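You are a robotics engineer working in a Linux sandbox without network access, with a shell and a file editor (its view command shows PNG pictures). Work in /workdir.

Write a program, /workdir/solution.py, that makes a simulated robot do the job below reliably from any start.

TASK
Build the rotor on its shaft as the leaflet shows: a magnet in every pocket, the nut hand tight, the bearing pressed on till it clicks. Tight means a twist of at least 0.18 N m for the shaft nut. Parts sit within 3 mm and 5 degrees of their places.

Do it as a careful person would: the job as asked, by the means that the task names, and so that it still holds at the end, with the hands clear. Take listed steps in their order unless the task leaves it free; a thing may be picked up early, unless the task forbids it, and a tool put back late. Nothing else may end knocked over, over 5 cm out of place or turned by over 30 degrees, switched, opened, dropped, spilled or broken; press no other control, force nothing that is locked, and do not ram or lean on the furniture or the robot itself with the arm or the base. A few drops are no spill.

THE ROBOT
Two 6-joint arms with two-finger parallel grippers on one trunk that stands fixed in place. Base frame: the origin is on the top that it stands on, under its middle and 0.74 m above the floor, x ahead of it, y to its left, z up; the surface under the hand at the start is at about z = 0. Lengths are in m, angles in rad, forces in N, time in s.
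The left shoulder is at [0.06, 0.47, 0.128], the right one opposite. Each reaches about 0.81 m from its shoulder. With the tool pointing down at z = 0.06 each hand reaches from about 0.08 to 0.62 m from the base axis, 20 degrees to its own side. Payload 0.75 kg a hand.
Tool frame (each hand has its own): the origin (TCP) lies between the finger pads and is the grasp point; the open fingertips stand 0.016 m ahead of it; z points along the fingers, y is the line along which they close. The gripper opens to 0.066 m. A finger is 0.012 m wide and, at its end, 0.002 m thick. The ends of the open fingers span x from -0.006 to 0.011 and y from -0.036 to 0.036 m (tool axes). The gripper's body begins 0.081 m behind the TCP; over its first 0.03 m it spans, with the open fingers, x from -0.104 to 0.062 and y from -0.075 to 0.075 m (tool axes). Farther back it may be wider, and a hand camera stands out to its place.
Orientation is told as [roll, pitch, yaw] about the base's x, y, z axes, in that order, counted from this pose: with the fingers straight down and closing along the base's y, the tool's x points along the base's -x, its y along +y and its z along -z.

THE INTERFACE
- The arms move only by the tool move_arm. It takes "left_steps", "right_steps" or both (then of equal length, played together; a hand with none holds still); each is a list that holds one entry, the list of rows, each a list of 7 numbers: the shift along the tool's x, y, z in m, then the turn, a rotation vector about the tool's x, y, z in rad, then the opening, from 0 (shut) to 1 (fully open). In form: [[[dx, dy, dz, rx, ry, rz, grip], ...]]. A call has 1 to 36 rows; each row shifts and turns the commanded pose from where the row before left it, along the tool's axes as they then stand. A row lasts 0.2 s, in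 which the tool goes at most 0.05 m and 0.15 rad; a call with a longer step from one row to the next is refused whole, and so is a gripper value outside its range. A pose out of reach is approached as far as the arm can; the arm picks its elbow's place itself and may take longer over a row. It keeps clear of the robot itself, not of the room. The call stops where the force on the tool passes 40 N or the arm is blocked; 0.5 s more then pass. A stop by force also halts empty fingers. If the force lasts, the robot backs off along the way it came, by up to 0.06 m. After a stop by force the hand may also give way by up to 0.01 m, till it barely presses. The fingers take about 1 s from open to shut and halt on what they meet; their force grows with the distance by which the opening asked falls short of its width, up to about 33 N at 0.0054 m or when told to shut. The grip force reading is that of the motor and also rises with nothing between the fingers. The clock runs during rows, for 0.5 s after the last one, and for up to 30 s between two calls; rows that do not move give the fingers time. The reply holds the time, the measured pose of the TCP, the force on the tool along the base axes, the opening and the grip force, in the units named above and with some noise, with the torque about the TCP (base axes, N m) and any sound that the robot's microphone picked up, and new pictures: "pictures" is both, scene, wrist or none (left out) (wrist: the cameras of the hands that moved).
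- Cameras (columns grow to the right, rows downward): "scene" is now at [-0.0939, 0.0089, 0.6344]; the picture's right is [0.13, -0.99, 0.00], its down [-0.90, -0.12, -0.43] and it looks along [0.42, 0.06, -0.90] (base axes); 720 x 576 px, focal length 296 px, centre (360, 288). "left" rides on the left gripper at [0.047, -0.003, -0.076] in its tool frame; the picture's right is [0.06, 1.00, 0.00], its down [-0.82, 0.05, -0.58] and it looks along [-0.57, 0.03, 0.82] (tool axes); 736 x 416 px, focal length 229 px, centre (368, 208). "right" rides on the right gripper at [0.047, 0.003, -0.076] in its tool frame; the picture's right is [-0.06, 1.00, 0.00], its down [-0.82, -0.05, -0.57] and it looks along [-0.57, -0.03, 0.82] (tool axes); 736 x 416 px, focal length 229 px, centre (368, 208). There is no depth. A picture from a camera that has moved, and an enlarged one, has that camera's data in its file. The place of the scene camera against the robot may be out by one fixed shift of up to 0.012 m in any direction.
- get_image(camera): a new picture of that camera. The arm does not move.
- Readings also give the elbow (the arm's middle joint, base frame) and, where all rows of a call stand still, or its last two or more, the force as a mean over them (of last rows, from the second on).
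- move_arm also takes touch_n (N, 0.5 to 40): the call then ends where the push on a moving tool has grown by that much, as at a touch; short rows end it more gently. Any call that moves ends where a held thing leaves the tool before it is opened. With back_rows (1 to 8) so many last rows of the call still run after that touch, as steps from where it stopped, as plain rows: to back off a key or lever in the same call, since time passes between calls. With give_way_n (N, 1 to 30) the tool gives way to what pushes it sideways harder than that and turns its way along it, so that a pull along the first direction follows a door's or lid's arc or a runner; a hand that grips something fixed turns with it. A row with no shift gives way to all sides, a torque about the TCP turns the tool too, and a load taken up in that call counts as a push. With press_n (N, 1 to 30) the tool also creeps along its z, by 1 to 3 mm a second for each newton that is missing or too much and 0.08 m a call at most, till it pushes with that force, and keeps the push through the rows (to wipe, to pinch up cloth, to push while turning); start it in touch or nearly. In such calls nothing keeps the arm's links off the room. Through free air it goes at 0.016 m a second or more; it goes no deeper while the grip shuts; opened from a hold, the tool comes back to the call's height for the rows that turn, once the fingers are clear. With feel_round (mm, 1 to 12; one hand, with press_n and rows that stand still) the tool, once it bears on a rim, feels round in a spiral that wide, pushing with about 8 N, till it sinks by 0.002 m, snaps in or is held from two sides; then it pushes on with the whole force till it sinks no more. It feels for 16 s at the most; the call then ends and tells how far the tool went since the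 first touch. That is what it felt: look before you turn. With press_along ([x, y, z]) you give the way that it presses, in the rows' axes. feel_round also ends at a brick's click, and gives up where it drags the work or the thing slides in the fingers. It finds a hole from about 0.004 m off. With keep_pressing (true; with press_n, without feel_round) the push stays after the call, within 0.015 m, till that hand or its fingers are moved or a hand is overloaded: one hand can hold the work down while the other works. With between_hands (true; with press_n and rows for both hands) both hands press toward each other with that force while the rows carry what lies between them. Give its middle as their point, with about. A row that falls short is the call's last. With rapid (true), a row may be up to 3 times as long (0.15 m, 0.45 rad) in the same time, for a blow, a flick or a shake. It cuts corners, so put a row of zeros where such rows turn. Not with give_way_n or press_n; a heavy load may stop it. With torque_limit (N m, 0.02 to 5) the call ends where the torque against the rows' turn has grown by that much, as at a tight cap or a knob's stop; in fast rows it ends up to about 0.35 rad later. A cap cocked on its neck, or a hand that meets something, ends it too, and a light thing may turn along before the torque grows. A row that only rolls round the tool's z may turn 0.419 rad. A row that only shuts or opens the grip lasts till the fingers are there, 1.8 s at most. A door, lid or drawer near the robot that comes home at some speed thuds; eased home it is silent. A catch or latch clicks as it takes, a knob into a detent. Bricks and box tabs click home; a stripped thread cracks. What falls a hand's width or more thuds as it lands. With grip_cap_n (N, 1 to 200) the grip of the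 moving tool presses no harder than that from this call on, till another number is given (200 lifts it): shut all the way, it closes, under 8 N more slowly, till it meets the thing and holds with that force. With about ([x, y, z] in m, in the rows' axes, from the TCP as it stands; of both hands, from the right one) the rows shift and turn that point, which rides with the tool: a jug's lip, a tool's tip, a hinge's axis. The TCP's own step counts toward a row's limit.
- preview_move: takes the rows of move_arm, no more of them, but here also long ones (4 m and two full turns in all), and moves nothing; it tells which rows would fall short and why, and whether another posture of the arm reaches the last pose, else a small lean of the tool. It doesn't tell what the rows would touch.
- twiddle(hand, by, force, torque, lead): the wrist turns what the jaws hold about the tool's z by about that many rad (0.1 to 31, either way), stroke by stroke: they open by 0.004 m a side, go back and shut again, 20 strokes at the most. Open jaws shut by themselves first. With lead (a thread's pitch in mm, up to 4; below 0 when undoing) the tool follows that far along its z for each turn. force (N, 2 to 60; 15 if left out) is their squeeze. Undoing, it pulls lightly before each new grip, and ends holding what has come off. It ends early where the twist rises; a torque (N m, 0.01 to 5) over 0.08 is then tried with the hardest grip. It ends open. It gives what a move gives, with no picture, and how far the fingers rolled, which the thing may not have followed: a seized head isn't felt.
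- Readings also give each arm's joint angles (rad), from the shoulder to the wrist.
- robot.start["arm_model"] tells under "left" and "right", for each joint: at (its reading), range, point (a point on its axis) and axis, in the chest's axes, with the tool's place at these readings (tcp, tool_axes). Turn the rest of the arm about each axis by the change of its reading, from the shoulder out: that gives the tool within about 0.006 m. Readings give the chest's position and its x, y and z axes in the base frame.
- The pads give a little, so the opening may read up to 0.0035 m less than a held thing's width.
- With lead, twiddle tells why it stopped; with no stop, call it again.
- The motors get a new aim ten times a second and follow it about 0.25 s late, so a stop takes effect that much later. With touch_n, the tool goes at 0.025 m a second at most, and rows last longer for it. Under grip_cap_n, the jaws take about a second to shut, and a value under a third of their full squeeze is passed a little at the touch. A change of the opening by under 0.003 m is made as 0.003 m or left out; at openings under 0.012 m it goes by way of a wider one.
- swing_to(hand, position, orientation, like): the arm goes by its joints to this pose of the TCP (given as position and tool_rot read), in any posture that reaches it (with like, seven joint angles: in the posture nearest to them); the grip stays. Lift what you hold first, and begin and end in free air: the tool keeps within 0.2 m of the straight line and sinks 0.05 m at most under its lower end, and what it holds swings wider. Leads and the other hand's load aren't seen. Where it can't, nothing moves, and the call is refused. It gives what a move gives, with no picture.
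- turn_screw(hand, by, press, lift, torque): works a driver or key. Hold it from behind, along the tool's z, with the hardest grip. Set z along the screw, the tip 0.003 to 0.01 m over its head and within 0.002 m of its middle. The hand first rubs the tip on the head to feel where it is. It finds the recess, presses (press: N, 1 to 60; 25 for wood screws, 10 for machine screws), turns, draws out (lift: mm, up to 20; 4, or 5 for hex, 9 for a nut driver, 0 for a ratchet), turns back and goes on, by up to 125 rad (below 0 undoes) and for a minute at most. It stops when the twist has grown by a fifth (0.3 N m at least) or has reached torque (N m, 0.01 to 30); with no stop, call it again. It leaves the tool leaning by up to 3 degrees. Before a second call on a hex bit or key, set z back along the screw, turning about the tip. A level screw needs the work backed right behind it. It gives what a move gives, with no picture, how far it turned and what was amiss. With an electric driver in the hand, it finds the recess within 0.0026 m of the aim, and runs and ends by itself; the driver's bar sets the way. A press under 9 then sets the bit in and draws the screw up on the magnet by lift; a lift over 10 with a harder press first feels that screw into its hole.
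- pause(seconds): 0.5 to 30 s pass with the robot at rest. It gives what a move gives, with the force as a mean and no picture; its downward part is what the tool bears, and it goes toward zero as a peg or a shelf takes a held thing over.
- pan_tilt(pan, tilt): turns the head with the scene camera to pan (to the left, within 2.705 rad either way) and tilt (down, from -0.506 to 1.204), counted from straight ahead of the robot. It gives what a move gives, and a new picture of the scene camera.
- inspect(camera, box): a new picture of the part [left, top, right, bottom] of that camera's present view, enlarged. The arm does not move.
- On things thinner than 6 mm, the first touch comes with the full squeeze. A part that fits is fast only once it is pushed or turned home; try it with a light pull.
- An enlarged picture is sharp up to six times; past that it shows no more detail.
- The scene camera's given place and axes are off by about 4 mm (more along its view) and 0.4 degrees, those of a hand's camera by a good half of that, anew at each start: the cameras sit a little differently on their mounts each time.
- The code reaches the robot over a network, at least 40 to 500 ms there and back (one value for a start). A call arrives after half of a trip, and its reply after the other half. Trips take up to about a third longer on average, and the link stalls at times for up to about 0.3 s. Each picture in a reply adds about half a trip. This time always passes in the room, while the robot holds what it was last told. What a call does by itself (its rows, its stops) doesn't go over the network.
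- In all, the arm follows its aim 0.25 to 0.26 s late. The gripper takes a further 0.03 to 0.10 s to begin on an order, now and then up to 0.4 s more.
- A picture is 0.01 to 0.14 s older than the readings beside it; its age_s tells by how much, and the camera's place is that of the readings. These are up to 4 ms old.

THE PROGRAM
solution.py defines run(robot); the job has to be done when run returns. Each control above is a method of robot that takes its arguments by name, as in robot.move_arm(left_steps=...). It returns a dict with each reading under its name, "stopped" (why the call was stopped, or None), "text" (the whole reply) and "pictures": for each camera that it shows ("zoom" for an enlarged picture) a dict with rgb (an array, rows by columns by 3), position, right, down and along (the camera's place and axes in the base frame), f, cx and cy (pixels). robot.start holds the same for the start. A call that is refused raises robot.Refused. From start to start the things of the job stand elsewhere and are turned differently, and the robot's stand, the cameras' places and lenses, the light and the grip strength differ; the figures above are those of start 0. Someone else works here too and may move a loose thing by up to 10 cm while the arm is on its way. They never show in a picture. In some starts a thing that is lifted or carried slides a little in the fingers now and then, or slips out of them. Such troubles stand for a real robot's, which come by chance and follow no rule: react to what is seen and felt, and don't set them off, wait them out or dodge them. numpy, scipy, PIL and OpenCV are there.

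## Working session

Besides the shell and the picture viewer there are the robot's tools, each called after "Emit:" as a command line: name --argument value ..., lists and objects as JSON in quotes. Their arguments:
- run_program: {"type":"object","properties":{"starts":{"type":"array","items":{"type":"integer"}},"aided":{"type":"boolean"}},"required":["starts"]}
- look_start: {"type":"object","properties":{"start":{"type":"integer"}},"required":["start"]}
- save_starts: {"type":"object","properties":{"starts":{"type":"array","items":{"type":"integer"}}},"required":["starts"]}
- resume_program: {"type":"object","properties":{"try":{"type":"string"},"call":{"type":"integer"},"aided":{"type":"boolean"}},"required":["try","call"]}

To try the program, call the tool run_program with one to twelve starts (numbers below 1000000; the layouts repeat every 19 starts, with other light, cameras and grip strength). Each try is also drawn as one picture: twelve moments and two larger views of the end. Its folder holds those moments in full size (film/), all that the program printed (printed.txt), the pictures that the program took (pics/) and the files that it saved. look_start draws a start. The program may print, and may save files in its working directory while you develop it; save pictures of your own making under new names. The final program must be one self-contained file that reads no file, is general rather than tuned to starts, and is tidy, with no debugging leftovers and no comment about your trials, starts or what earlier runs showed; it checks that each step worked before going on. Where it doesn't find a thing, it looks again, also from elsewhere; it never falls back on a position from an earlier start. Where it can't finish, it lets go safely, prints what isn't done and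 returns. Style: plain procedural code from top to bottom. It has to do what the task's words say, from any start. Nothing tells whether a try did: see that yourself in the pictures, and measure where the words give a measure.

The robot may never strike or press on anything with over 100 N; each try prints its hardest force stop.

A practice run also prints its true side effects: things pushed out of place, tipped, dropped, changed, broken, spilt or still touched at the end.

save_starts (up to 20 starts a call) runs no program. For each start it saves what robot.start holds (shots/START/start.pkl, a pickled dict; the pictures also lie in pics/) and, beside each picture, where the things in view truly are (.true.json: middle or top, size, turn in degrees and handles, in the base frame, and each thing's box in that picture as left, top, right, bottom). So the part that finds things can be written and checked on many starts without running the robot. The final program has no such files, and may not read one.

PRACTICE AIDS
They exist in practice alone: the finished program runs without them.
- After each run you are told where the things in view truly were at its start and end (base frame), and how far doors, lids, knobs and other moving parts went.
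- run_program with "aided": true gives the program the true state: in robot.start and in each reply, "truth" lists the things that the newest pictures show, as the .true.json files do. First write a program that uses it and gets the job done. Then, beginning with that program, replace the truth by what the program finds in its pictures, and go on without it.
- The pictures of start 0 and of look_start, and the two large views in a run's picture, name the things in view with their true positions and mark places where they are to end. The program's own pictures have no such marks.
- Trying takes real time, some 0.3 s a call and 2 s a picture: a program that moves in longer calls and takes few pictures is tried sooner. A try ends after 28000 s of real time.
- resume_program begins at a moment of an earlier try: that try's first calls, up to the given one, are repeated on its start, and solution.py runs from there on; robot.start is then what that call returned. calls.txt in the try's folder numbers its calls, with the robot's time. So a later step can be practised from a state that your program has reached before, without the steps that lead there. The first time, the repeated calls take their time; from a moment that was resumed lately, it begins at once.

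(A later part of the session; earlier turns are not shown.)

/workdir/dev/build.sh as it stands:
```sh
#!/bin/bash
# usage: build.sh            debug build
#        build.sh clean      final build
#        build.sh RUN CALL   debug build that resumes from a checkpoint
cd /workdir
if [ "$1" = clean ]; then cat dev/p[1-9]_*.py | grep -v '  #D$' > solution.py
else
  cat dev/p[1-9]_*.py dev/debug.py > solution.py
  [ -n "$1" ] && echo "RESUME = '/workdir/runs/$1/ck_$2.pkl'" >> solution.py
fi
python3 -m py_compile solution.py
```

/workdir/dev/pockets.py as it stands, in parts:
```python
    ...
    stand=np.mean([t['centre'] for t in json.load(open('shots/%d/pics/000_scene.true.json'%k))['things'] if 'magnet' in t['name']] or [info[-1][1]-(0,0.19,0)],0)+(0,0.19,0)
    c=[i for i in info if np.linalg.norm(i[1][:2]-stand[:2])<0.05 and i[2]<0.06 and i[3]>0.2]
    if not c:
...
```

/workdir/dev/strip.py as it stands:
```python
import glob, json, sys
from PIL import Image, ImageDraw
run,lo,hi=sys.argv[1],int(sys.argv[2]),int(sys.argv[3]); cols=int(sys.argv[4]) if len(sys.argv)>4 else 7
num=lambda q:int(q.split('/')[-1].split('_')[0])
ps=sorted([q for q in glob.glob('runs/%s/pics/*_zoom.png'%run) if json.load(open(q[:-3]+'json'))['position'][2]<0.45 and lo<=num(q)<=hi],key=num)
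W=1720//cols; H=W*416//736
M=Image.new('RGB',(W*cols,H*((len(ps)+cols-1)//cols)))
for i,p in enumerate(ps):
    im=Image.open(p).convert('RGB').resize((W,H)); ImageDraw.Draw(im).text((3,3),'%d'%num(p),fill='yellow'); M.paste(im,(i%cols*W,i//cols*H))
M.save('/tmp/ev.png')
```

View /tmp/ev.png

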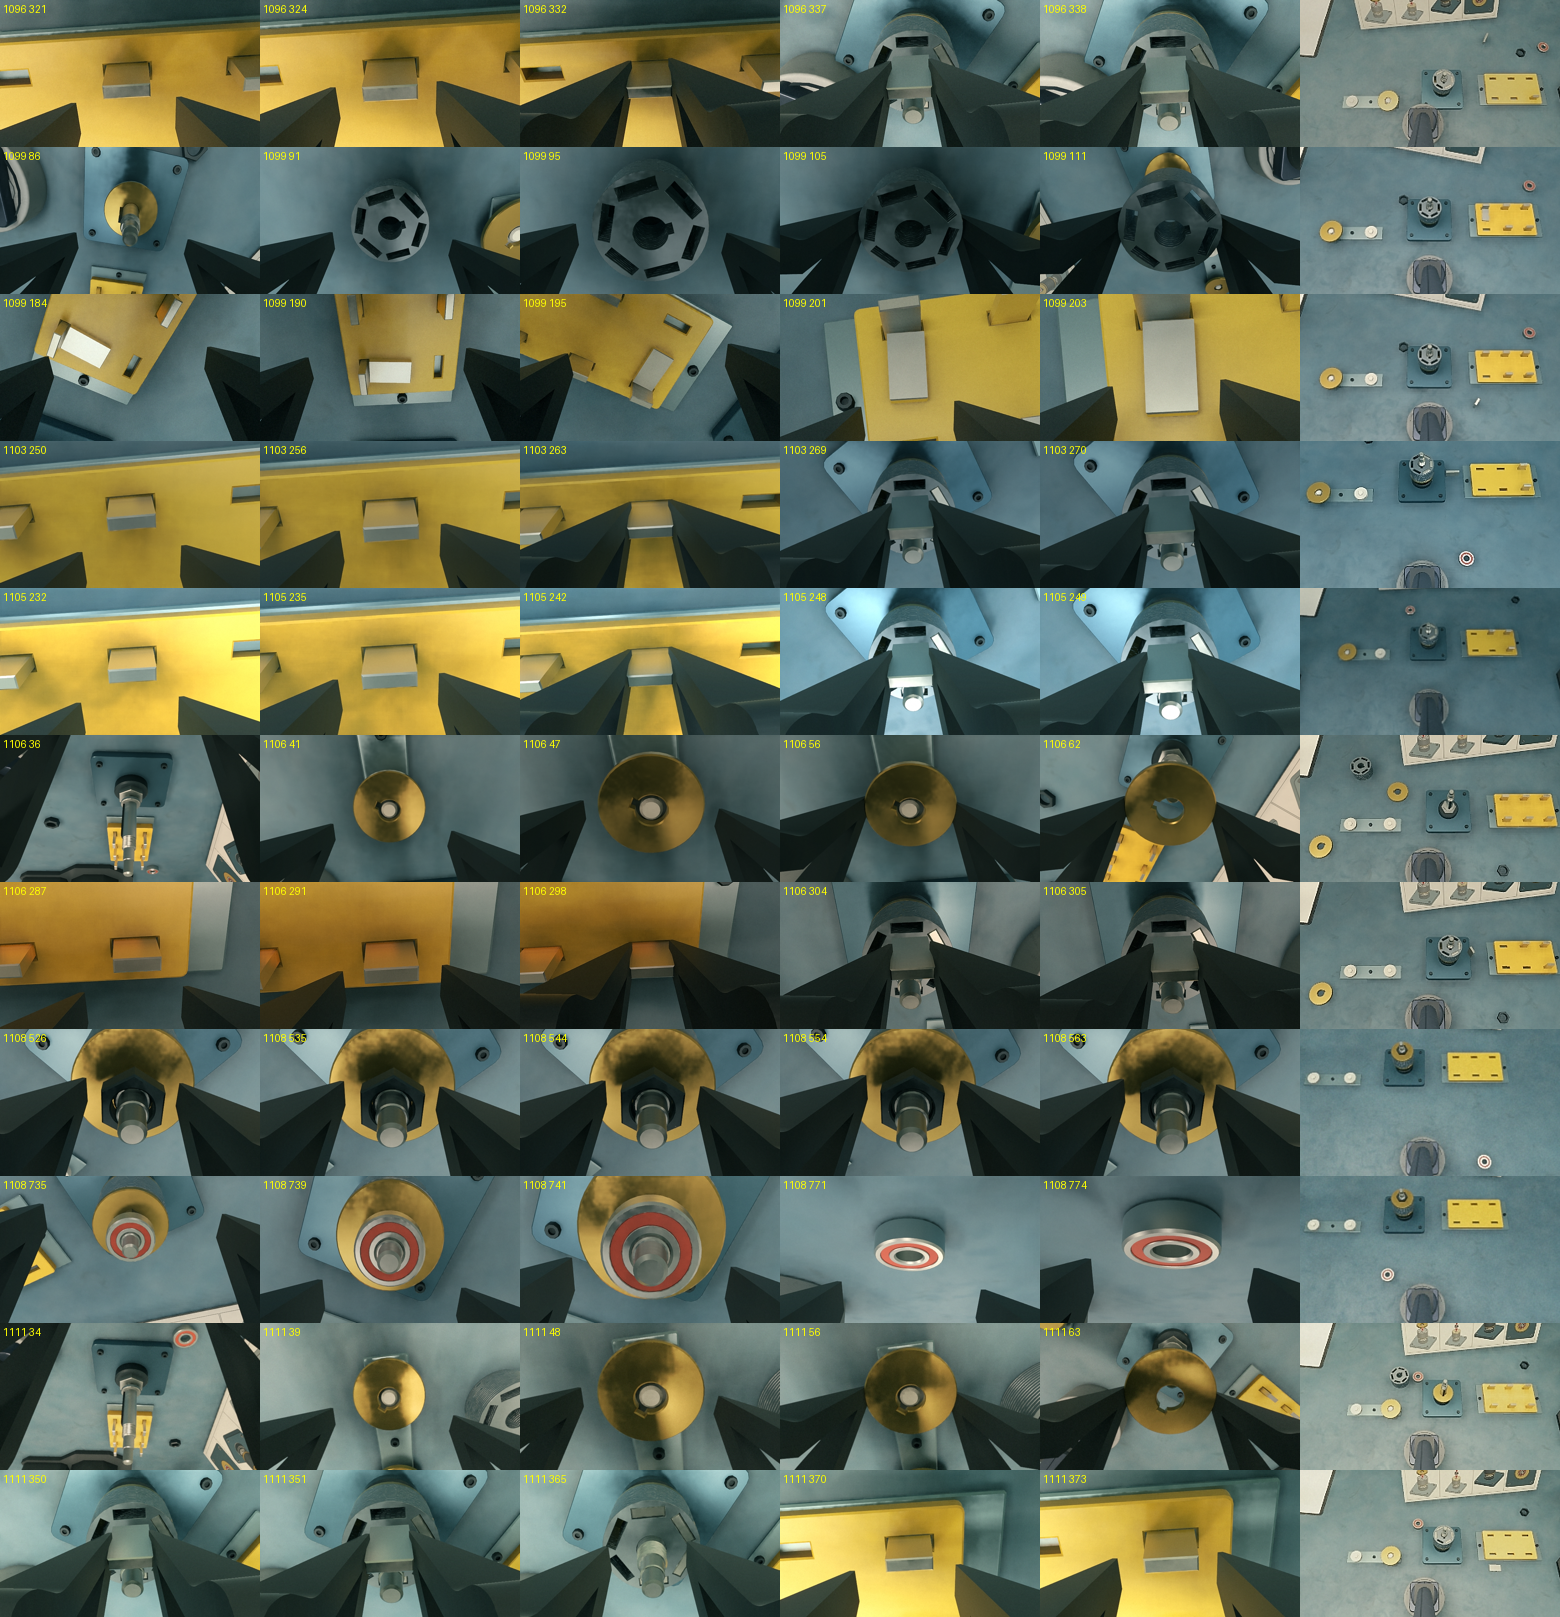

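Emit:
run_program --starts '[1113,1114,1115,1116,1117,1118,1119,1120,1121,1122,1123,1124]'

```text
start 1113: the program ran to its end; ended at 1143 s after 594 calls; force stops 0; side effects: none; picture: runs/080_start1113/film.png
truly, at the start (base frame, m): lamination stack middle [0.322, 0.173, 0.016], turned 25.0 degrees; brass end disc middle [0.213, 0.141, 0.017], turned -123.0 degrees; brass end disc middle [0.215, 0.238, 0.017], turned -40.0 degrees; magnet blank middle [0.222, -0.14, 0.02], turned -90.0 degrees; magnet blank middle [0.222, -0.19, 0.02], turned -90.0 degrees; magnet blank middle [0.222, -0.24, 0.02], turned -90.0 degrees; magnet blank middle [0.278, -0.14, 0.02], turned -90.0 degrees; magnet blank middle [0.278, -0.19, 0.02], turned -90.0 degrees; magnet blank middle [0.278, -0.24, 0.02], turned -90.0 degrees; shaft nut middle [0.412, -0.149, 0.005], turned 109.0 degrees; rotor bearing middle [0.058, -0.182, 0.005], turned 168.0 degrees; rotor leaflet middle [0.558, 0.004, 0.133], turned -89.0 degrees
truly, at the end (base frame, m): lamination stack middle [0.25, 0.0, 0.066], turned -90.0 degrees; brass end disc middle [0.25, 0.0, 0.085], turned -91.0 degrees; brass end disc middle [0.25, 0.0, 0.047], turned -90.0 degrees; rotor bearing middle [0.25, 0.0, 0.104], turned 17.0 degrees; clipboard middle [0.515, 0.46, 0.009], turned -95.0 degrees
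The nut is tightened with 0.33 N m.
The bearing is home, with a click.

start 1114: the program ran to its end; ended at 1114 s after 641 calls; force stops 0; side effects: none; picture: runs/080_start1114/film.png
truly, at the start (base frame, m): lamination stack middle [0.173, 0.155, 0.016], turned -168.0 degrees; brass end disc middle [0.065, 0.142, 0.017], turned -120.0 degrees; brass end disc middle [0.065, 0.24, 0.017], turned -40.0 degrees; magnet blank middle [0.072, -0.14, 0.02], turned -90.0 degrees; magnet blank middle [0.072, -0.19, 0.02], turned -90.0 degrees; magnet blank middle [0.072, -0.24, 0.02], turned -90.0 degrees; magnet blank middle [0.128, -0.14, 0.02], turned -90.0 degrees; magnet blank middle [0.128, -0.19, 0.02], turned -90.0 degrees; magnet blank middle [0.128, -0.24, 0.02], turned -90.0 degrees; shaft nut middle [0.002, 0.114, 0.005], turned 83.0 degrees; rotor bearing middle [0.241, -0.244, 0.005], turned -166.0 degrees; clipboard middle [0.365, 0.46, 0.009], turned -95.0 degrees; rotor leaflet middle [0.381, 0.015, 0.133], turned -86.0 degrees
truly, at the end (base frame, m): lamination stack middle [0.1, 0.0, 0.066], turned -91.0 degrees; brass end disc middle [0.1, 0.0, 0.085], turned -91.0 degrees; brass end disc middle [0.1, 0.0, 0.047], turned -91.0 degrees; shaft nut middle [0.1, 0.0, 0.092], turned -90.0 degrees; rotor bearing middle [0.1, 0.0, 0.104], turned 94.0 degrees; clipboard middle [0.365, 0.46, 0.009], turned -95.0 degrees
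The nut is tightened with 0.33 N m.
The bearing is home, with a click.

start 1115: the program ran to its end; ended at 1371 s after 796 calls; force stops 1, the hardest at 40 N; side effects: none; picture: runs/080_start1115/film.png
truly, at the start (base frame, m): lamination stack middle [0.207, 0.055, 0.016], turned 51.0 degrees; brass end disc middle [0.065, 0.092, 0.017], turned -120.0 degrees; brass end disc middle [0.065, 0.188, 0.017], turned -40.0 degrees; magnet blank middle [0.072, -0.19, 0.02], turned -90.0 degrees; magnet blank middle [0.072, -0.24, 0.02], turned -90.0 degrees; magnet blank middle [0.072, -0.29, 0.02], turned -90.0 degrees; magnet blank middle [0.128, -0.19, 0.02], turned -90.0 degrees; magnet blank middle [0.128, -0.24, 0.02], turned -90.0 degrees; magnet blank middle [0.128, -0.29, 0.02], turned -90.0 degrees; shaft nut middle [0.211, -0.283, 0.005], turned -143.0 degrees; rotor bearing middle [0.228, -0.351, 0.005], turned -149.0 degrees; clipboard middle [0.365, 0.41, 0.009], turned -95.0 degrees; rotor leaflet middle [0.408, -0.009, 0.133], turned -84.0 degrees
truly, at the end (base frame, m): lamination stack middle [0.1, -0.05, 0.066], turned -91.0 degrees; brass end disc middle [0.1, -0.05, 0.085], turned -90.0 degrees; shaft nut middle [0.1, -0.05, 0.092], turned 88.0 degrees; rotor bearing middle [0.1, -0.05, 0.104], turned 91.0 degrees; clipboard middle [0.365, 0.41, 0.009], turned -95.0 degrees
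The nut is tightened with 0.35 N m.
The bearing is home, with a click.

start 1116: the program ran to its end; ended at 979 s after 539 calls; force stops 0; side effects: none; picture: runs/080_start1116/film.png
truly, at the start (base frame, m): lamination stack middle [0.274, 0.128, 0.016], turned -19.0 degrees; brass end disc middle [0.165, 0.092, 0.017], turned -120.0 degrees; brass end disc middle [0.165, 0.188, 0.017], turned -40.0 degrees; magnet blank middle [0.172, -0.19, 0.02], turned -90.0 degrees; magnet blank middle [0.172, -0.24, 0.02], turned -90.0 degrees; magnet blank middle [0.172, -0.29, 0.02], turned -90.0 degrees; magnet blank middle [0.228, -0.19, 0.02], turned -90.0 degrees; magnet blank middle [0.228, -0.24, 0.02], turned -90.0 degrees; magnet blank middle [0.228, -0.29, 0.02], turned -90.0 degrees; shaft nut middle [0.14, 0.022, 0.005], turned -144.0 degrees; rotor bearing middle [0.335, -0.379, 0.005], turned -127.0 degrees; clipboard middle [0.465, 0.41, 0.009], turned -95.0 degrees; rotor leaflet middle [0.452, -0.073, 0.133], turned -95.0 degrees
truly, at the end (base frame, m): lamination stack middle [0.2, -0.05, 0.066], turned -91.0 degrees; brass end disc middle [0.2, -0.05, 0.085], turned -91.0 degrees; brass end disc middle [0.2, -0.05, 0.047], turned -91.0 degrees; rotor bearing middle [0.2, -0.05, 0.104], turned 103.0 degrees; clipboard middle [0.465, 0.41, 0.009], turned -95.0 degrees; rotor leaflet middle [0.452, -0.073, 0.133], turned -95.0 degrees
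The nut is tightened with 0.35 N m.
The bearing is home, with a click.

start 1117: the program ran to its end; ended at 858 s after 537 calls; force stops 0; side effects: none; picture: runs/080_start1117/film.png
truly, at the start (base frame, m): lamination stack middle [0.357, 0.018, 0.016], turned 147.0 degrees; brass end disc middle [0.215, 0.142, 0.017], turned -120.0 degrees; brass end disc middle [0.215, 0.238, 0.017], turned -40.0 degrees; magnet blank middle [0.222, -0.14, 0.02], turned -90.0 degrees; magnet blank middle [0.222, -0.19, 0.02], turned -90.0 degrees; magnet blank middle [0.222, -0.24, 0.02], turned -90.0 degrees; magnet blank middle [0.278, -0.14, 0.02], turned -90.0 degrees; magnet blank middle [0.278, -0.19, 0.02], turned -90.0 degrees; magnet blank middle [0.278, -0.24, 0.02], turned -90.0 degrees; shaft nut middle [0.368, -0.286, 0.005], turned 49.0 degrees; rotor bearing middle [0.119, -0.108, 0.005], turned 40.0 degrees; rotor leaflet middle [0.535, 0.067, 0.133], turned -95.0 degrees
truly, at the end (base frame, m): lamination stack middle [0.25, 0.0, 0.066], turned -90.0 degrees; brass end disc middle [0.25, 0.0, 0.047], turned -91.0 degrees; brass end disc middle [0.25, 0.0, 0.085], turned -91.0 degrees; rotor bearing middle [0.25, 0.0, 0.104], turned 11.0 degrees; clipboard middle [0.515, 0.46, 0.009], turned -95.0 degrees
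The nut is tightened with 0.34 N m.
The bearing is home, with a click.

start 1118: the program ran to its end; ended at 1090 s after 574 calls; force stops 0; side effects: none; picture: runs/080_start1118/film.png
truly, at the start (base frame, m): lamination stack middle [0.018, 0.264, 0.016], turned 97.0 degrees; brass end disc middle [0.114, 0.144, 0.017], turned -116.0 degrees; brass end disc middle [0.115, 0.238, 0.017], turned -40.0 degrees; magnet blank middle [0.122, -0.14, 0.02], turned -90.0 degrees; magnet blank middle [0.122, -0.19, 0.02], turned -90.0 degrees; magnet blank middle [0.122, -0.24, 0.02], turned -90.0 degrees; magnet blank middle [0.178, -0.14, 0.02], turned -90.0 degrees; magnet blank middle [0.178, -0.19, 0.02], turned -90.0 degrees; magnet blank middle [0.178, -0.24, 0.02], turned -90.0 degrees; shaft nut middle [0.206, 0.067, 0.005], turned 176.0 degrees; rotor bearing middle [0.247, -0.266, 0.005], turned 11.0 degrees; clipboard middle [0.415, 0.46, 0.009], turned -95.0 degrees; rotor leaflet middle [0.458, 0.041, 0.133], turned -103.0 degrees
truly, at the end (base frame, m): lamination stack middle [0.15, 0.0, 0.066], turned -89.0 degrees; brass end disc middle [0.15, 0.0, 0.085], turned -89.0 degrees; shaft nut middle [0.15, 0.0, 0.092], turned -91.0 degrees; rotor bearing middle [0.15, 0.0, 0.104], turned -69.0 degrees; clipboard middle [0.415, 0.46, 0.009], turned -95.0 degrees
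The nut is tightened with 0.34 N m.
The bearing is home, with a click.

start 1119: the program ran to its end; ended at 980 s after 598 calls; force stops 0; side effects: none; picture: runs/080_start1119/film.png
truly, at the start (base frame, m): lamination stack middle [0.284, 0.265, 0.016], turned 147.0 degrees; brass end disc middle [0.165, 0.142, 0.017], turned -120.0 degrees; brass end disc middle [0.165, 0.238, 0.017], turned -40.0 degrees; magnet blank middle [0.172, -0.14, 0.02], turned -90.0 degrees; magnet blank middle [0.172, -0.19, 0.02], turned -90.0 degrees; magnet blank middle [0.172, -0.24, 0.02], turned -90.0 degrees; magnet blank middle [0.228, -0.14, 0.02], turned -90.0 degrees; magnet blank middle [0.228, -0.19, 0.02], turned -90.0 degrees; magnet blank middle [0.228, -0.24, 0.02], turned -90.0 degrees; shaft nut middle [0.272, 0.032, 0.005], turned 125.0 degrees; rotor bearing middle [0.019, -0.109, 0.005], turned -141.0 degrees; rotor leaflet middle [0.449, -0.125, 0.133], turned -97.0 degrees
truly, at the end (base frame, m): lamination stack middle [0.2, 0.0, 0.066], turned -91.0 degrees; brass end disc middle [0.2, 0.0, 0.047], turned -91.0 degrees; brass end disc middle [0.2, 0.0, 0.085], turned -91.0 degrees; shaft nut middle [0.2, 0.0, 0.092], turned -76.0 degrees; rotor bearing middle [0.2, 0.0, 0.104], turned -70.0 degrees; clipboard middle [0.465, 0.46, 0.009], turned -95.0 degrees; rotor leaflet middle [0.449, -0.125, 0.133], turned -97.0 degrees
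The nut is tightened with 0.36 N m.
The bearing is home, with a click.

start 1120: the program ran to its end; ended at 1342 s after 746 calls; force stops 0; side effects: none; picture: runs/080_start1120/film.png
truly, at the start (base frame, m): lamination stack middle [0.262, 0.049, 0.016], turned 82.0 degrees; brass end disc middle [0.117, 0.142, 0.017], turned -106.0 degrees; brass end disc middle [0.115, 0.238, 0.017], turned -40.0 degrees; magnet blank middle [0.122, -0.14, 0.02], turned -90.0 degrees; magnet blank middle [0.122, -0.19, 0.02], turned -90.0 degrees; magnet blank middle [0.122, -0.24, 0.02], turned -90.0 degrees; magnet blank middle [0.178, -0.14, 0.02], turned -90.0 degrees; magnet blank middle [0.178, -0.19, 0.02], turned -90.0 degrees; magnet blank middle [0.178, -0.24, 0.02], turned -90.0 degrees; shaft nut middle [-0.024, -0.243, 0.005], turned -52.0 degrees; rotor bearing middle [0.277, -0.251, 0.005], turned 83.0 degrees; clipboard middle [0.415, 0.46, 0.009], turned -95.0 degrees; rotor leaflet middle [0.472, 0.019, 0.133], turned -100.0 degrees
truly, at the end (base frame, m): lamination stack middle [0.15, 0.0, 0.066], turned -91.0 degrees; brass end disc middle [0.15, 0.0, 0.047], turned -91.0 degrees; brass end disc middle [0.15, 0.0, 0.085], turned -90.0 degrees; rotor bearing middle [0.15, 0.0, 0.104], turned -86.0 degrees; clipboard middle [0.415, 0.46, 0.009], turned -95.0 degrees
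The nut is tightened with 0.33 N m.
The bearing is home, with a click.

start 1121: the program ran to its end; ended at 1230 s after 660 calls; force stops 0; side effects: none; picture: runs/080_start1121/film.png
truly, at the start (base frame, m): lamination stack middle [0.351, 0.041, 0.016], turned 68.0 degrees; brass end disc middle [0.215, 0.142, 0.017], turned -120.0 degrees; brass end disc middle [0.215, 0.238, 0.017], turned -40.0 degrees; magnet blank middle [0.222, -0.14, 0.02], turned -90.0 degrees; magnet blank middle [0.222, -0.19, 0.02], turned -90.0 degrees; magnet blank middle [0.222, -0.24, 0.02], turned -90.0 degrees; magnet blank middle [0.278, -0.14, 0.02], turned -90.0 degrees; magnet blank middle [0.278, -0.19, 0.02], turned -90.0 degrees; magnet blank middle [0.278, -0.24, 0.02], turned -90.0 degrees; shaft nut middle [0.348, -0.096, 0.005], turned 174.0 degrees; rotor bearing middle [0.109, -0.245, 0.005], turned -10.0 degrees; rotor leaflet middle [0.521, 0.073, 0.133], turned -95.0 degrees
truly, at the end (base frame, m): lamination stack middle [0.25, 0.0, 0.066], turned -90.0 degrees; brass end disc middle [0.25, 0.0, 0.047], turned -90.0 degrees; brass end disc middle [0.25, 0.0, 0.085], turned -91.0 degrees; shaft nut middle [0.25, 0.0, 0.092], turned -16.0 degrees; rotor bearing middle [0.25, 0.0, 0.104], turned -69.0 degrees; clipboard middle [0.515, 0.46, 0.009], turned -95.0 degrees
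The nut is tightened with 0.36 N m.
The bearing is home, with a click.

start 1122: the program ran to its end; ended at 1025 s after 573 calls; force stops 0; side effects: none; picture: runs/080_start1122/film.png
truly, at the start (base frame, m): lamination stack middle [0.375, -0.094, 0.016], turned 15.0 degrees; brass end disc middle [0.215, 0.142, 0.017], turned -120.0 degrees; brass end disc middle [0.215, 0.238, 0.017], turned -40.0 degrees; magnet blank middle [0.222, -0.14, 0.02], turned -90.0 degrees; magnet blank middle [0.222, -0.19, 0.02], turned -90.0 degrees; magnet blank middle [0.222, -0.24, 0.02], turned -90.0 degrees; magnet blank middle [0.278, -0.14, 0.02], turned -90.0 degrees; magnet blank middle [0.278, -0.19, 0.02], turned -90.0 degrees; magnet blank middle [0.278, -0.24, 0.02], turned -90.0 degrees; shaft nut middle [0.375, 0.137, 0.005], turned -79.0 degrees; rotor bearing middle [0.061, -0.094, 0.005], turned 24.0 degrees; clipboard middle [0.515, 0.46, 0.009], turned -95.0 degrees; rotor leaflet middle [0.525, -0.009, 0.133], turned -89.0 degrees
truly, at the end (base frame, m): lamination stack middle [0.25, 0.0, 0.066], turned -92.0 degrees; brass end disc middle [0.25, 0.0, 0.085], turned -92.0 degrees; brass end disc middle [0.25, 0.0, 0.047], turned -91.0 degrees; shaft nut middle [0.25, 0.0, 0.092], turned 28.0 degrees; rotor bearing middle [0.25, 0.0, 0.104], turned 34.0 degrees; clipboard middle [0.515, 0.46, 0.009], turned -95.0 degrees
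The nut is tightened with 0.38 N m.
The bearing is home, with a click.

start 1123: the program ran to its end; ended at 1055 s after 659 calls; force stops 0; side effects: none; picture: runs/080_start1123/film.png
truly, at the start (base frame, m): lamination stack middle [0.249, 0.264, 0.016], turned 140.0 degrees; brass end disc middle [0.114, 0.24, 0.017], turned -127.0 degrees; brass end disc middle [0.115, 0.338, 0.017], turned -40.0 degrees; magnet blank middle [0.122, -0.04, 0.02], turned -90.0 degrees; magnet blank middle [0.122, -0.09, 0.02], turned -90.0 degrees; magnet blank middle [0.122, -0.14, 0.02], turned -90.0 degrees; magnet blank middle [0.178, -0.04, 0.02], turned -90.0 degrees; magnet blank middle [0.178, -0.09, 0.02], turned -90.0 degrees; magnet blank middle [0.178, -0.14, 0.02], turned -90.0 degrees; shaft nut middle [0.107, -0.213, 0.005], turned -80.0 degrees; rotor bearing middle [0.255, 0.038, 0.005], turned -30.0 degrees; rotor leaflet middle [0.43, 0.022, 0.133], turned -92.0 degrees
truly, at the end (base frame, m): lamination stack middle [0.15, 0.1, 0.066], turned -91.0 degrees; brass end disc middle [0.15, 0.1, 0.047], turned -92.0 degrees; brass end disc middle [0.15, 0.1, 0.085], turned -91.0 degrees; rotor bearing middle [0.15, 0.1, 0.104], turned 162.0 degrees; clipboard middle [0.415, 0.56, 0.009], turned -95.0 degrees
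The nut is tightened with 0.34 N m.
The bearing is home, with a click.

start 1124: the program ran to its end; ended at 1051 s after 652 calls; force stops 0; side effects: none; picture: runs/080_start1124/film.png
truly, at the start (base frame, m): lamination stack middle [0.286, 0.175, 0.016], turned -36.0 degrees; brass end disc middle [0.165, 0.142, 0.017], turned -120.0 degrees; brass end disc middle [0.167, 0.238, 0.017], turned -44.0 degrees; magnet blank middle [0.172, -0.14, 0.02], turned -90.0 degrees; magnet blank middle [0.172, -0.19, 0.02], turned -90.0 degrees; magnet blank middle [0.172, -0.24, 0.02], turned -90.0 degrees; magnet blank middle [0.228, -0.14, 0.02], turned -90.0 degrees; magnet blank middle [0.228, -0.19, 0.02], turned -90.0 degrees; magnet blank middle [0.228, -0.24, 0.02], turned -90.0 degrees; shaft nut middle [0.36, -0.292, 0.005], turned -162.0 degrees; rotor bearing middle [0.319, 0.058, 0.005], turned -38.0 degrees; rotor leaflet middle [0.513, -0.037, 0.133], turned -87.0 degrees
truly, at the end (base frame, m): lamination stack middle [0.2, 0.0, 0.066], turned -91.0 degrees; brass end disc middle [0.2, 0.0, 0.085], turned -88.0 degrees; brass end disc middle [0.2, 0.0, 0.047], turned -90.0 degrees; shaft nut middle [0.2, 0.0, 0.092], turned 46.0 degrees; rotor bearing middle [0.2, 0.0, 0.104], turned 180.0 degrees; clipboard middle [0.465, 0.46, 0.009], turned -95.0 degrees
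The nut is tightened with 0.35 N m.
The bearing is home, with a click.
```

```bash
cd /workdir && sed -i 's/and i\[2\]<0.06 and i\[3\]>0.2\]/and i[2]<0.06 and i[3]>0.19]/' dev/pockets.py && python3 dev/pockets.py '080_*'; for r in runs/080_*; do echo $r $(grep pan_tilt $r/calls.txt | cut -d' ' -f1 | tr '\n' ' '); done; ls runs/080_start1115; cat runs/080_start1115/printed.txt; awk '{print NF}' runs/080_start1115/calls.txt | sort | uniq -c; cat dev/p8_mount.py | sed -n 108,230p
```

```text
runs/080_start1113 4
runs/080_start1114 3 441
runs/080_start1115 3 209 316 423
runs/080_start1116 3
runs/080_start1117 3
runs/080_start1118 3
runs/080_start1119 3
runs/080_start1120 3 142 272
runs/080_start1121 4
runs/080_start1122 3
runs/080_start1123 3
runs/080_start1124 4 542
calls.txt
film
film.png
pics
printed.txt
solution.py
The nut is tightened with 0.35 N m.
The bearing is home, with a click.
    796 4


def pocket_is_filled(job, arm, seat):
    """A magnet's end is as light as the stack's top, an empty pocket is dark.
    The pocket's rim has to show all round, with no magnet standing out of it or in front of it."""
    view, stack = see_stack(job, arm)
    pocket = stack @ inv(at_height(job.stand, STACK_FOOT)) @ seat
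    patches = [apply(pocket, cuboid(xs, np.arange(-6, 7), [32])) for xs in ((-1.5, 0, 1.5), (-4.2, 4))]
    inside, around = (np.median(sample(view.image, project(view, patch)[None])) for patch in patches)
    scores = [closeness(view, shifted(pocket, z * MM * UP), MAGNET_END) for z in range(25)]
    log('pocket', '%.0f %.0f' % (inside, around), '%.2f %.2f' % (max(scores[:4]), max(scores[4:])), np.argmax(scores), 'rim %.2f' % certainty(view, pocket, POCKET_RIM))  #D
    stands_out = max(scores[4:]) > max(max(scores[:4]) + 0.2, 0.7)
    return inside > 0.7 * around and certainty(view, pocket, POCKET_RIM) > (0.9 if stands_out else 0.3)


def is_seated(job, arm, part, seat):
    """Looks from right above whether the part is in its place."""
    above = shifted(arm.tool, (seat[:3, 3] - arm.tool[:3, 3]) * (1, 1, 0))
    if not is_at(arm, above, 0.008):
        move(arm, above)
    if part is A_MAGNET:
        return pocket_is_filled(job, arm, seat)
    P = see_on_shaft(job, arm, part, seat[2, 3] - 0.002, 0.112)
    return P is not None and P[2, 3] < seat[2, 3] + 0.004


# ---------------------------------------------------------------- tightening the nut and pressing the bearing

TIGHT = 0.32  # N m, leaving the joint's friction and a margin over the 0.18 that is asked


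def twist(arm):
    return arm.reply[arm.name + "_ft_torque"][2]


def rolled(arm, T, angle):
    """The pose, turned about its own z so that the last joint reads this angle."""
    return T @ pose(axes=rz(angle - joints_for(arm, T)[5]))


def roll_range(job, arm):
    """The widest range of the last joint in which the hand has room to turn on the nut."""
    solids, start = obstacles(job, at_height(job.stand, NUT_SEAT)), over_shaft(job, NUT_SEAT)
    angles = np.arange(-165, 166, 5) * DEG
    free = [min(room(arm, T, open_for(A_NUT), solids), spare_reach(arm, at_height(T, 0.14))) > ENOUGH
            for T in (rolled(arm, start, angle) for angle in angles)]
    ends = np.flatnonzero(np.diff(np.r_[False, free, False])).reshape(-1, 2)
    first, last = ends[np.diff(ends).argmax()] if len(ends) else (0, 1)
    return angles[first], angles[last - 1]


def over_shaft(job, z):
    """The tool's pose with its fingertips at this height on the shaft's axis."""
    return hand_pose(job.stand[:3, 3] + (z + TIPS) * UP, 0)


def grip_nut(job, arm, z, low):
    """Grips the nut, whose underside is near z, by its flats, with the last joint as near to low as may be.
    Gives the tool's pose for that grip, and the nut's height as this hand sees it."""
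    nut = see_on_shaft(job, arm, A_NUT, z - 0.004, z + 0.005)
    flats = arm.joints[5]
    if nut is not None:
        z, flats = (z + nut[2, 3]) / 2, joints_for(arm, hand_pose(nut[:3, 3], heading(nut)))[5]
    grasp = rolled(arm, over_shaft(job, z + 0.0035), low + (flats - low) % (60 * DEG))
    move(arm, at_height(grasp, max(arm.tool[2, 3] - 0.001, grasp[2, 3])), learn=False)
    if arm.tool[2, 3] > grasp[2, 3] + 0.003:
        glide(arm, grasp, 0)
    settle(arm, grasp, (1.5, 1.5, 2), 6)
    set_opening(arm, 0)
    state(arm, 'gripped', grasp)  #D
    return grasp, z


def tighten(arm, T, high):
    """Turns on in small steps as long as the nut resists. Tells whether it is tight."""
    goal = arm.joints[5]
    for step in range(30):
        goal += 0.03
        if goal > high + 0.1 or not holds(arm, A_NUT) or step > 3 and twist(arm) < 0.09:
            return False
        drive(arm, [joints_for(arm, rolled(arm, T, goal))], rest=3, learn=False)
        log('tighten', 'j6 %.1f' % (arm.joints[5] / DEG), twist(arm), arm.gap)  #D
        if twist(arm) > TIGHT or twist(arm) > 0.8 * TIGHT and arm.gap > A_NUT.width - 0.0003:
            return True
    return False


def turn_nut(arm, grasp, high, press, stride):
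    """One stroke on the gripped nut, pressing so far (m) beyond the thread's lead. Tells whether the nut is tight."""
    first = arm.joints[5]
    while arm.joints[5] < high - 0.15 and holds(arm, A_NUT):
        start = arm.joints[5]
        path = [joints_for(arm, rolled(arm, shifted(grasp, -(press + PITCH * (a - first) / (2 * np.pi)) * UP), a))
                for a in np.arange(start, high, stride)[1:34]]
        free = drive(arm, path, learn=False, torque_limit=0.16) and twist(arm) < 0.12
        state(arm, 'turned %.0f twist %.2f' % ((arm.joints[5] - start) / DEG, twist(arm)), true_pose(arm, path[-1]))  #D
        if not free and tighten(arm, shifted(grasp, -PITCH * (arm.joints[5] - first) / (2 * np.pi) * UP), high):
            return True
        if arm.joints[5] < start + 0.02:
            break
    return False


def screw_down(job):
    """Runs the nut down stroke by stroke and tightens it."""
    def worth(arm):
        return np.ptp(roll_range(job, arm)) + 50 * min(spare_reach(arm, over_shaft(job, 0.1)), 0.06) + (arm is job.last)

    arm = max(job.arms, key=worth)
    low, high = roll_range(job, arm)
    log('screw', arm.name, [np.array(roll_range(job, a)) / DEG for a in job.arms])  #D
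    use(job, arm)
    arm.opening, z, left = open_for(A_NUT), THREAD_START, THREAD_START - NUT_SEAT
    if norm(arm.tool[:2, 3] - job.stand[:2, 3]) > 0.02:
        travel(arm, rolled(arm, over_shaft(job, 0.135), low))
    for stroke in range(int(80 / max(high - low - 30 * DEG, 0.5))):
        grasp, z = grip_nut(job, arm, z, low)
        first = arm.joints[5]
        try:
            tight = turn_nut(arm, grasp, high, 0.002 * (stroke == 0), 0.14 if left > 0.002 else 0.06)
        except Slipped:
            tight = False
        lead = PITCH * (arm.joints[5] - first) / (2 * np.pi)
```

View /tmp/pockets.png

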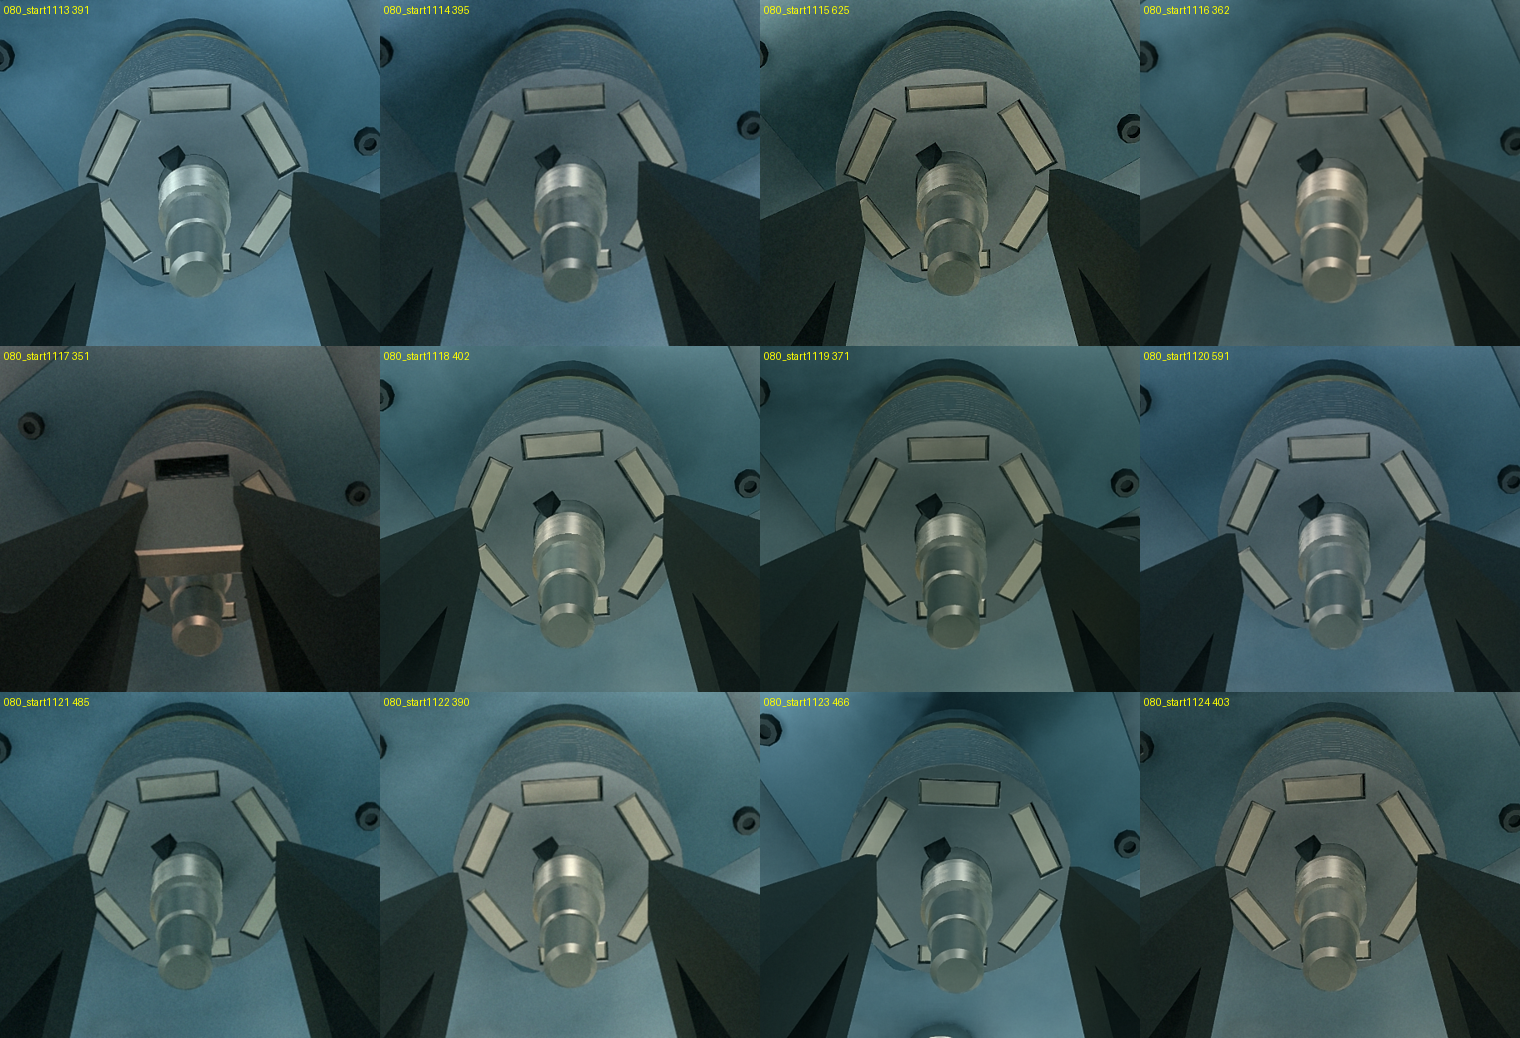

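```bash
cd /workdir && python3 dev/strip.py 080_start1117 351 368 3 && cp /tmp/ev.png /tmp/ev1117.png && dev/build.sh && md5sum solution.py && grep -n "stopped" dev/p4_arm.py dev/debug.py
```

```text
33b38a5d5264a61af7ef862308ec28df  solution.py
dev/p4_arm.py:104:        if reply["stopped"]:
dev/p4_arm.py:136:    arm.aim = arm.read if reply["stopped"] else aim
dev/p4_arm.py:200:        if arm.reply["stopped"] or (short > 0.002 and force > 12) or (short > 0.005 and (force > 7 or not done)):
dev/p4_arm.py:215:        if arm.reply["stopped"]:
dev/p4_arm.py:278:        if arm.tool[2, 3] < height - 0.01 and not move(arm, start, 0.02, rest=0, learn=False) and arm.reply["stopped"]:
dev/p4_arm.py:280:        if not cross(arm, end) and (arm.reply["stopped"] or not is_at(arm, end, 0.03)):
dev/p4_arm.py:284:        if not arm.reply["stopped"]:
dev/p4_arm.py:286:    if arm.reply["stopped"]:
dev/debug.py:24:            if name not in ('inspect', 'get_image') and (extra or r.get('stopped')): log('   >>', name, extra or r.get('stopped'))
```

View /tmp/ev1117.png

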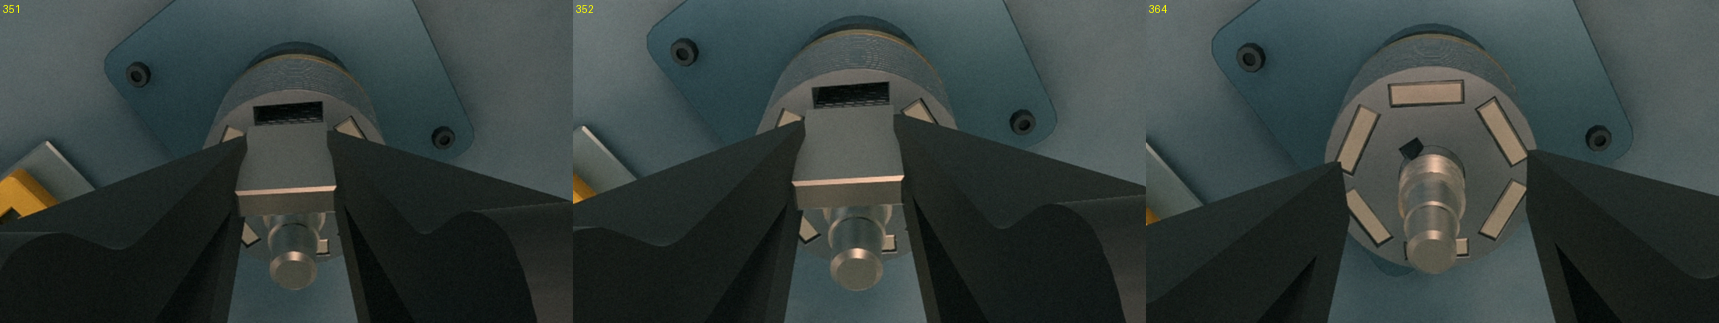

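Emit:
run_program --starts '[1115]' --aided true

```text
start 1115: the program ran to its end; ended at 986 s after 597 calls; force stops 0; side effects: none; picture: runs/081_start1115/film.png
truly, at the start (base frame, m): lamination stack middle [0.207, 0.055, 0.016], turned 51.0 degrees; brass end disc middle [0.065, 0.092, 0.017], turned -120.0 degrees; brass end disc middle [0.065, 0.188, 0.017], turned -40.0 degrees; magnet blank middle [0.072, -0.19, 0.02], turned -90.0 degrees; magnet blank middle [0.072, -0.24, 0.02], turned -90.0 degrees; magnet blank middle [0.072, -0.29, 0.02], turned -90.0 degrees; magnet blank middle [0.128, -0.19, 0.02], turned -90.0 degrees; magnet blank middle [0.128, -0.24, 0.02], turned -90.0 degrees; magnet blank middle [0.128, -0.29, 0.02], turned -90.0 degrees; shaft nut middle [0.211, -0.283, 0.005], turned -143.0 degrees; rotor bearing middle [0.228, -0.351, 0.005], turned -149.0 degrees; clipboard middle [0.365, 0.41, 0.009], turned -95.0 degrees; rotor leaflet middle [0.408, -0.009, 0.133], turned -84.0 degrees
truly, at the end (base frame, m): lamination stack middle [0.1, -0.05, 0.066], turned -91.0 degrees; brass end disc middle [0.1, -0.05, 0.085], turned -91.0 degrees; shaft nut middle [0.1, -0.05, 0.092], turned 165.0 degrees; rotor bearing middle [0.1, -0.05, 0.104], turned -103.0 degrees; clipboard middle [0.365, 0.41, 0.009], turned -95.0 degrees
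The nut is tightened with 0.33 N m.
The bearing is home, with a click.
```

```bash
cd /workdir && dev/build.sh clean && md5sum solution.py && python3 dev/strip.py 080_start1115 185 480 8 && grep -n "" runs/080_start1115/calls.txt | awk -F'[: ]' '{t=$3; d=t-p; p=t; if ($2>195 && $2<470) printf "%s:%s(%.1f) ", $2, substr($5,1,2), d}'
```

```text
e27ea5d4d47340e4537346edc2331d5c  solution.py
196:mo(1.2) 197:mo(1.2) 198:mo(1.2) 199:mo(1.3) 200:mo(1.4) 201:in(0.1) 202:mo(1.9) 203:mo(2.1) 204:mo(1.2) 205:mo(1.8) 206:mo(1.6) 207:mo(1.2) 208:mo(6.3) 209:pa(1.1) 210:ge(0.1) 211:in(0.2) 212:in(0.2) 213:in(0.1) 214:in(0.2) 215:in(0.1) 216:in(0.2) 217:mo(7.5) 218:mo(1.8) 219:mo(1.0) 220:in(0.1) 221:mo(1.5) 222:mo(7.8) 223:mo(1.9) 224:mo(1.0) 225:in(0.1) 226:mo(10.5) 227:mo(7.9) 228:mo(3.6) 229:mo(2.7) 230:mo(1.2) 231:in(0.1) 232:mo(1.9) 233:in(0.1) 234:mo(1.9) 235:mo(1.6) 236:mo(1.4) 237:mo(1.2) 238:mo(1.4) 239:mo(1.4) 240:mo(1.4) 241:mo(1.6) 242:mo(3.2) 243:mo(5.8) 244:mo(3.1) 245:mo(1.8) 246:mo(1.6) 247:mo(1.4) 248:mo(1.6) 249:mo(1.6) 250:mo(1.6) 251:mo(1.6) 252:mo(1.3) 253:mo(1.4) 254:mo(3.4) 255:mo(1.9) 256:mo(4.0) 257:mo(2.5) 258:in(0.1) 259:mo(0.9) 260:mo(1.5) 261:in(0.1) 262:mo(1.3) 263:mo(1.2) 264:mo(1.2) 265:mo(1.2) 266:mo(1.2) 267:mo(1.2) 268:mo(1.2) 269:mo(1.6) 270:in(0.1) 271:mo(1.9) 272:mo(1.9) 273:mo(2.2) 274:mo(1.6) 275:in(0.1) 276:in(0.2) 277:mo(1.3) 278:mo(1.2) 279:mo(1.2) 280:mo(1.2) 281:mo(1.2) 282:mo(1.2) 283:mo(1.2) 284:mo(1.3) 285:mo(1.6) 286:mo(1.6) 287:mo(5.8) 288:mo(1.6) 289:mo(1.3) 290:mo(1.4) 291:mo(2.0) 292:in(0.1) 293:mo(1.5) 294:mo(5.4) 295:mo(2.2) 296:in(0.1) 297:mo(1.1) 298:mo(1.4) 299:mo(1.2) 300:in(0.1) 301:mo(1.3) 302:mo(1.2) 303:mo(1.2) 304:mo(1.2) 305:mo(1.2) 306:mo(1.7) 307:in(0.0) 308:mo(2.0) 309:mo(1.8) 310:mo(4.6) 311:mo(1.2) 312:mo(1.9) 313:mo(1.5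) 314:mo(1.3) 315:mo(5.0) 316:pa(1.1) 317:ge(0.1) 318:in(0.2) 319:in(0.2) 320:in(0.1) 321:in(0.2) 322:in(0.1) 323:in(0.2) 324:mo(4.8) 325:mo(1.8) 326:mo(1.0) 327:in(0.1) 328:mo(1.5) 329:mo(3.6) 330:mo(1.8) 331:mo(1.0) 332:in(0.2) 333:mo(7.2) 334:mo(2.8) 335:mo(1.8) 336:mo(1.1) 337:in(0.0) 338:mo(1.5) 339:mo(2.8) 340:mo(1.9) 341:mo(1.0) 342:in(0.0) 343:mo(7.0) 344:mo(5.2) 345:mo(1.9) 346:mo(1.0) 347:in(0.0) 348:mo(1.5) 349:mo(2.8) 350:mo(1.8) 351:mo(1.0) 352:in(0.1) 353:mo(7.0) 354:mo(3.3) 355:mo(4.0) 356:mo(2.0) 357:mo(1.2) 358:in(0.1) 359:mo(1.7) 360:in(0.1) 361:mo(1.7) 362:mo(1.4) 363:mo(1.4) 364:mo(1.4) 365:mo(1.6) 366:mo(1.6) 367:mo(1.2) 368:mo(1.6) 369:mo(1.5) 370:mo(1.4) 371:mo(1.4) 372:mo(3.0) 373:mo(3.6) 374:mo(2.4) 375:mo(1.9) 376:mo(1.4) 377:mo(1.6) 378:mo(1.6) 379:mo(1.6) 380:mo(1.6) 381:mo(1.2) 382:mo(1.4) 383:mo(3.9) 384:mo(1.1) 385:mo(3.0) 386:mo(1.8) 387:mo(1.1) 388:in(0.1) 389:mo(1.4) 390:mo(4.5) 391:mo(1.8) 392:mo(1.0) 393:in(0.1) 394:mo(7.4) 395:mo(3.8) 396:mo(3.2) 397:mo(1.2) 398:mo(1.2) 399:in(0.1) 400:mo(1.7) 401:in(0.1) 402:mo(1.7) 403:mo(1.4) 404:mo(1.6) 405:mo(1.6) 406:mo(1.6) 407:mo(1.7) 408:mo(1.2) 409:mo(1.4) 410:mo(1.4) 411:mo(1.4) 412:mo(1.4) 413:mo(3.5) 414:mo(7.8) 415:mo(3.4) 416:mo(1.5) 417:mo(1.2) 418:mo(1.6) 419:mo(2.2) 420:mo(1.2) 421:mo(1.2) 422:mo(7.5) 423:pa(1.0) 424:ge(0.2) 425:in(0.2) 426:in(0.1) 427:in(0.2) 428:in(0.1) 429:in(0.2) 430:in(0.2) 431:mo(3.4) 432:mo(1.8) 433:mo(1.2) 434:in(0.1) 435:mo(1.5) 436:mo(3.6) 437:mo(1.8) 438:mo(1.0) 439:in(0.1) 440:mo(7.7) 441:mo(3.6) 442:mo(3.2) 443:mo(1.2) 444:mo(1.2) 445:in(0.1) 446:mo(1.7) 447:in(0.1) 448:mo(1.7) 449:mo(1.6) 450:mo(1.4) 451:mo(1.4) 452:mo(1.6) 453:mo(1.6) 454:mo(1.3) 455:mo(1.4) 456:mo(1.4) 457:mo(1.4) 458:mo(1.4) 459:mo(3.5) 460:mo(5.6) 461:mo(2.6) 462:mo(1.8) 463:mo(1.6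) 464:mo(1.6) 465:mo(1.7) 466:mo(1.6) 467:mo(1.2) 468:mo(1.4) 469:mo(3.7) 
```

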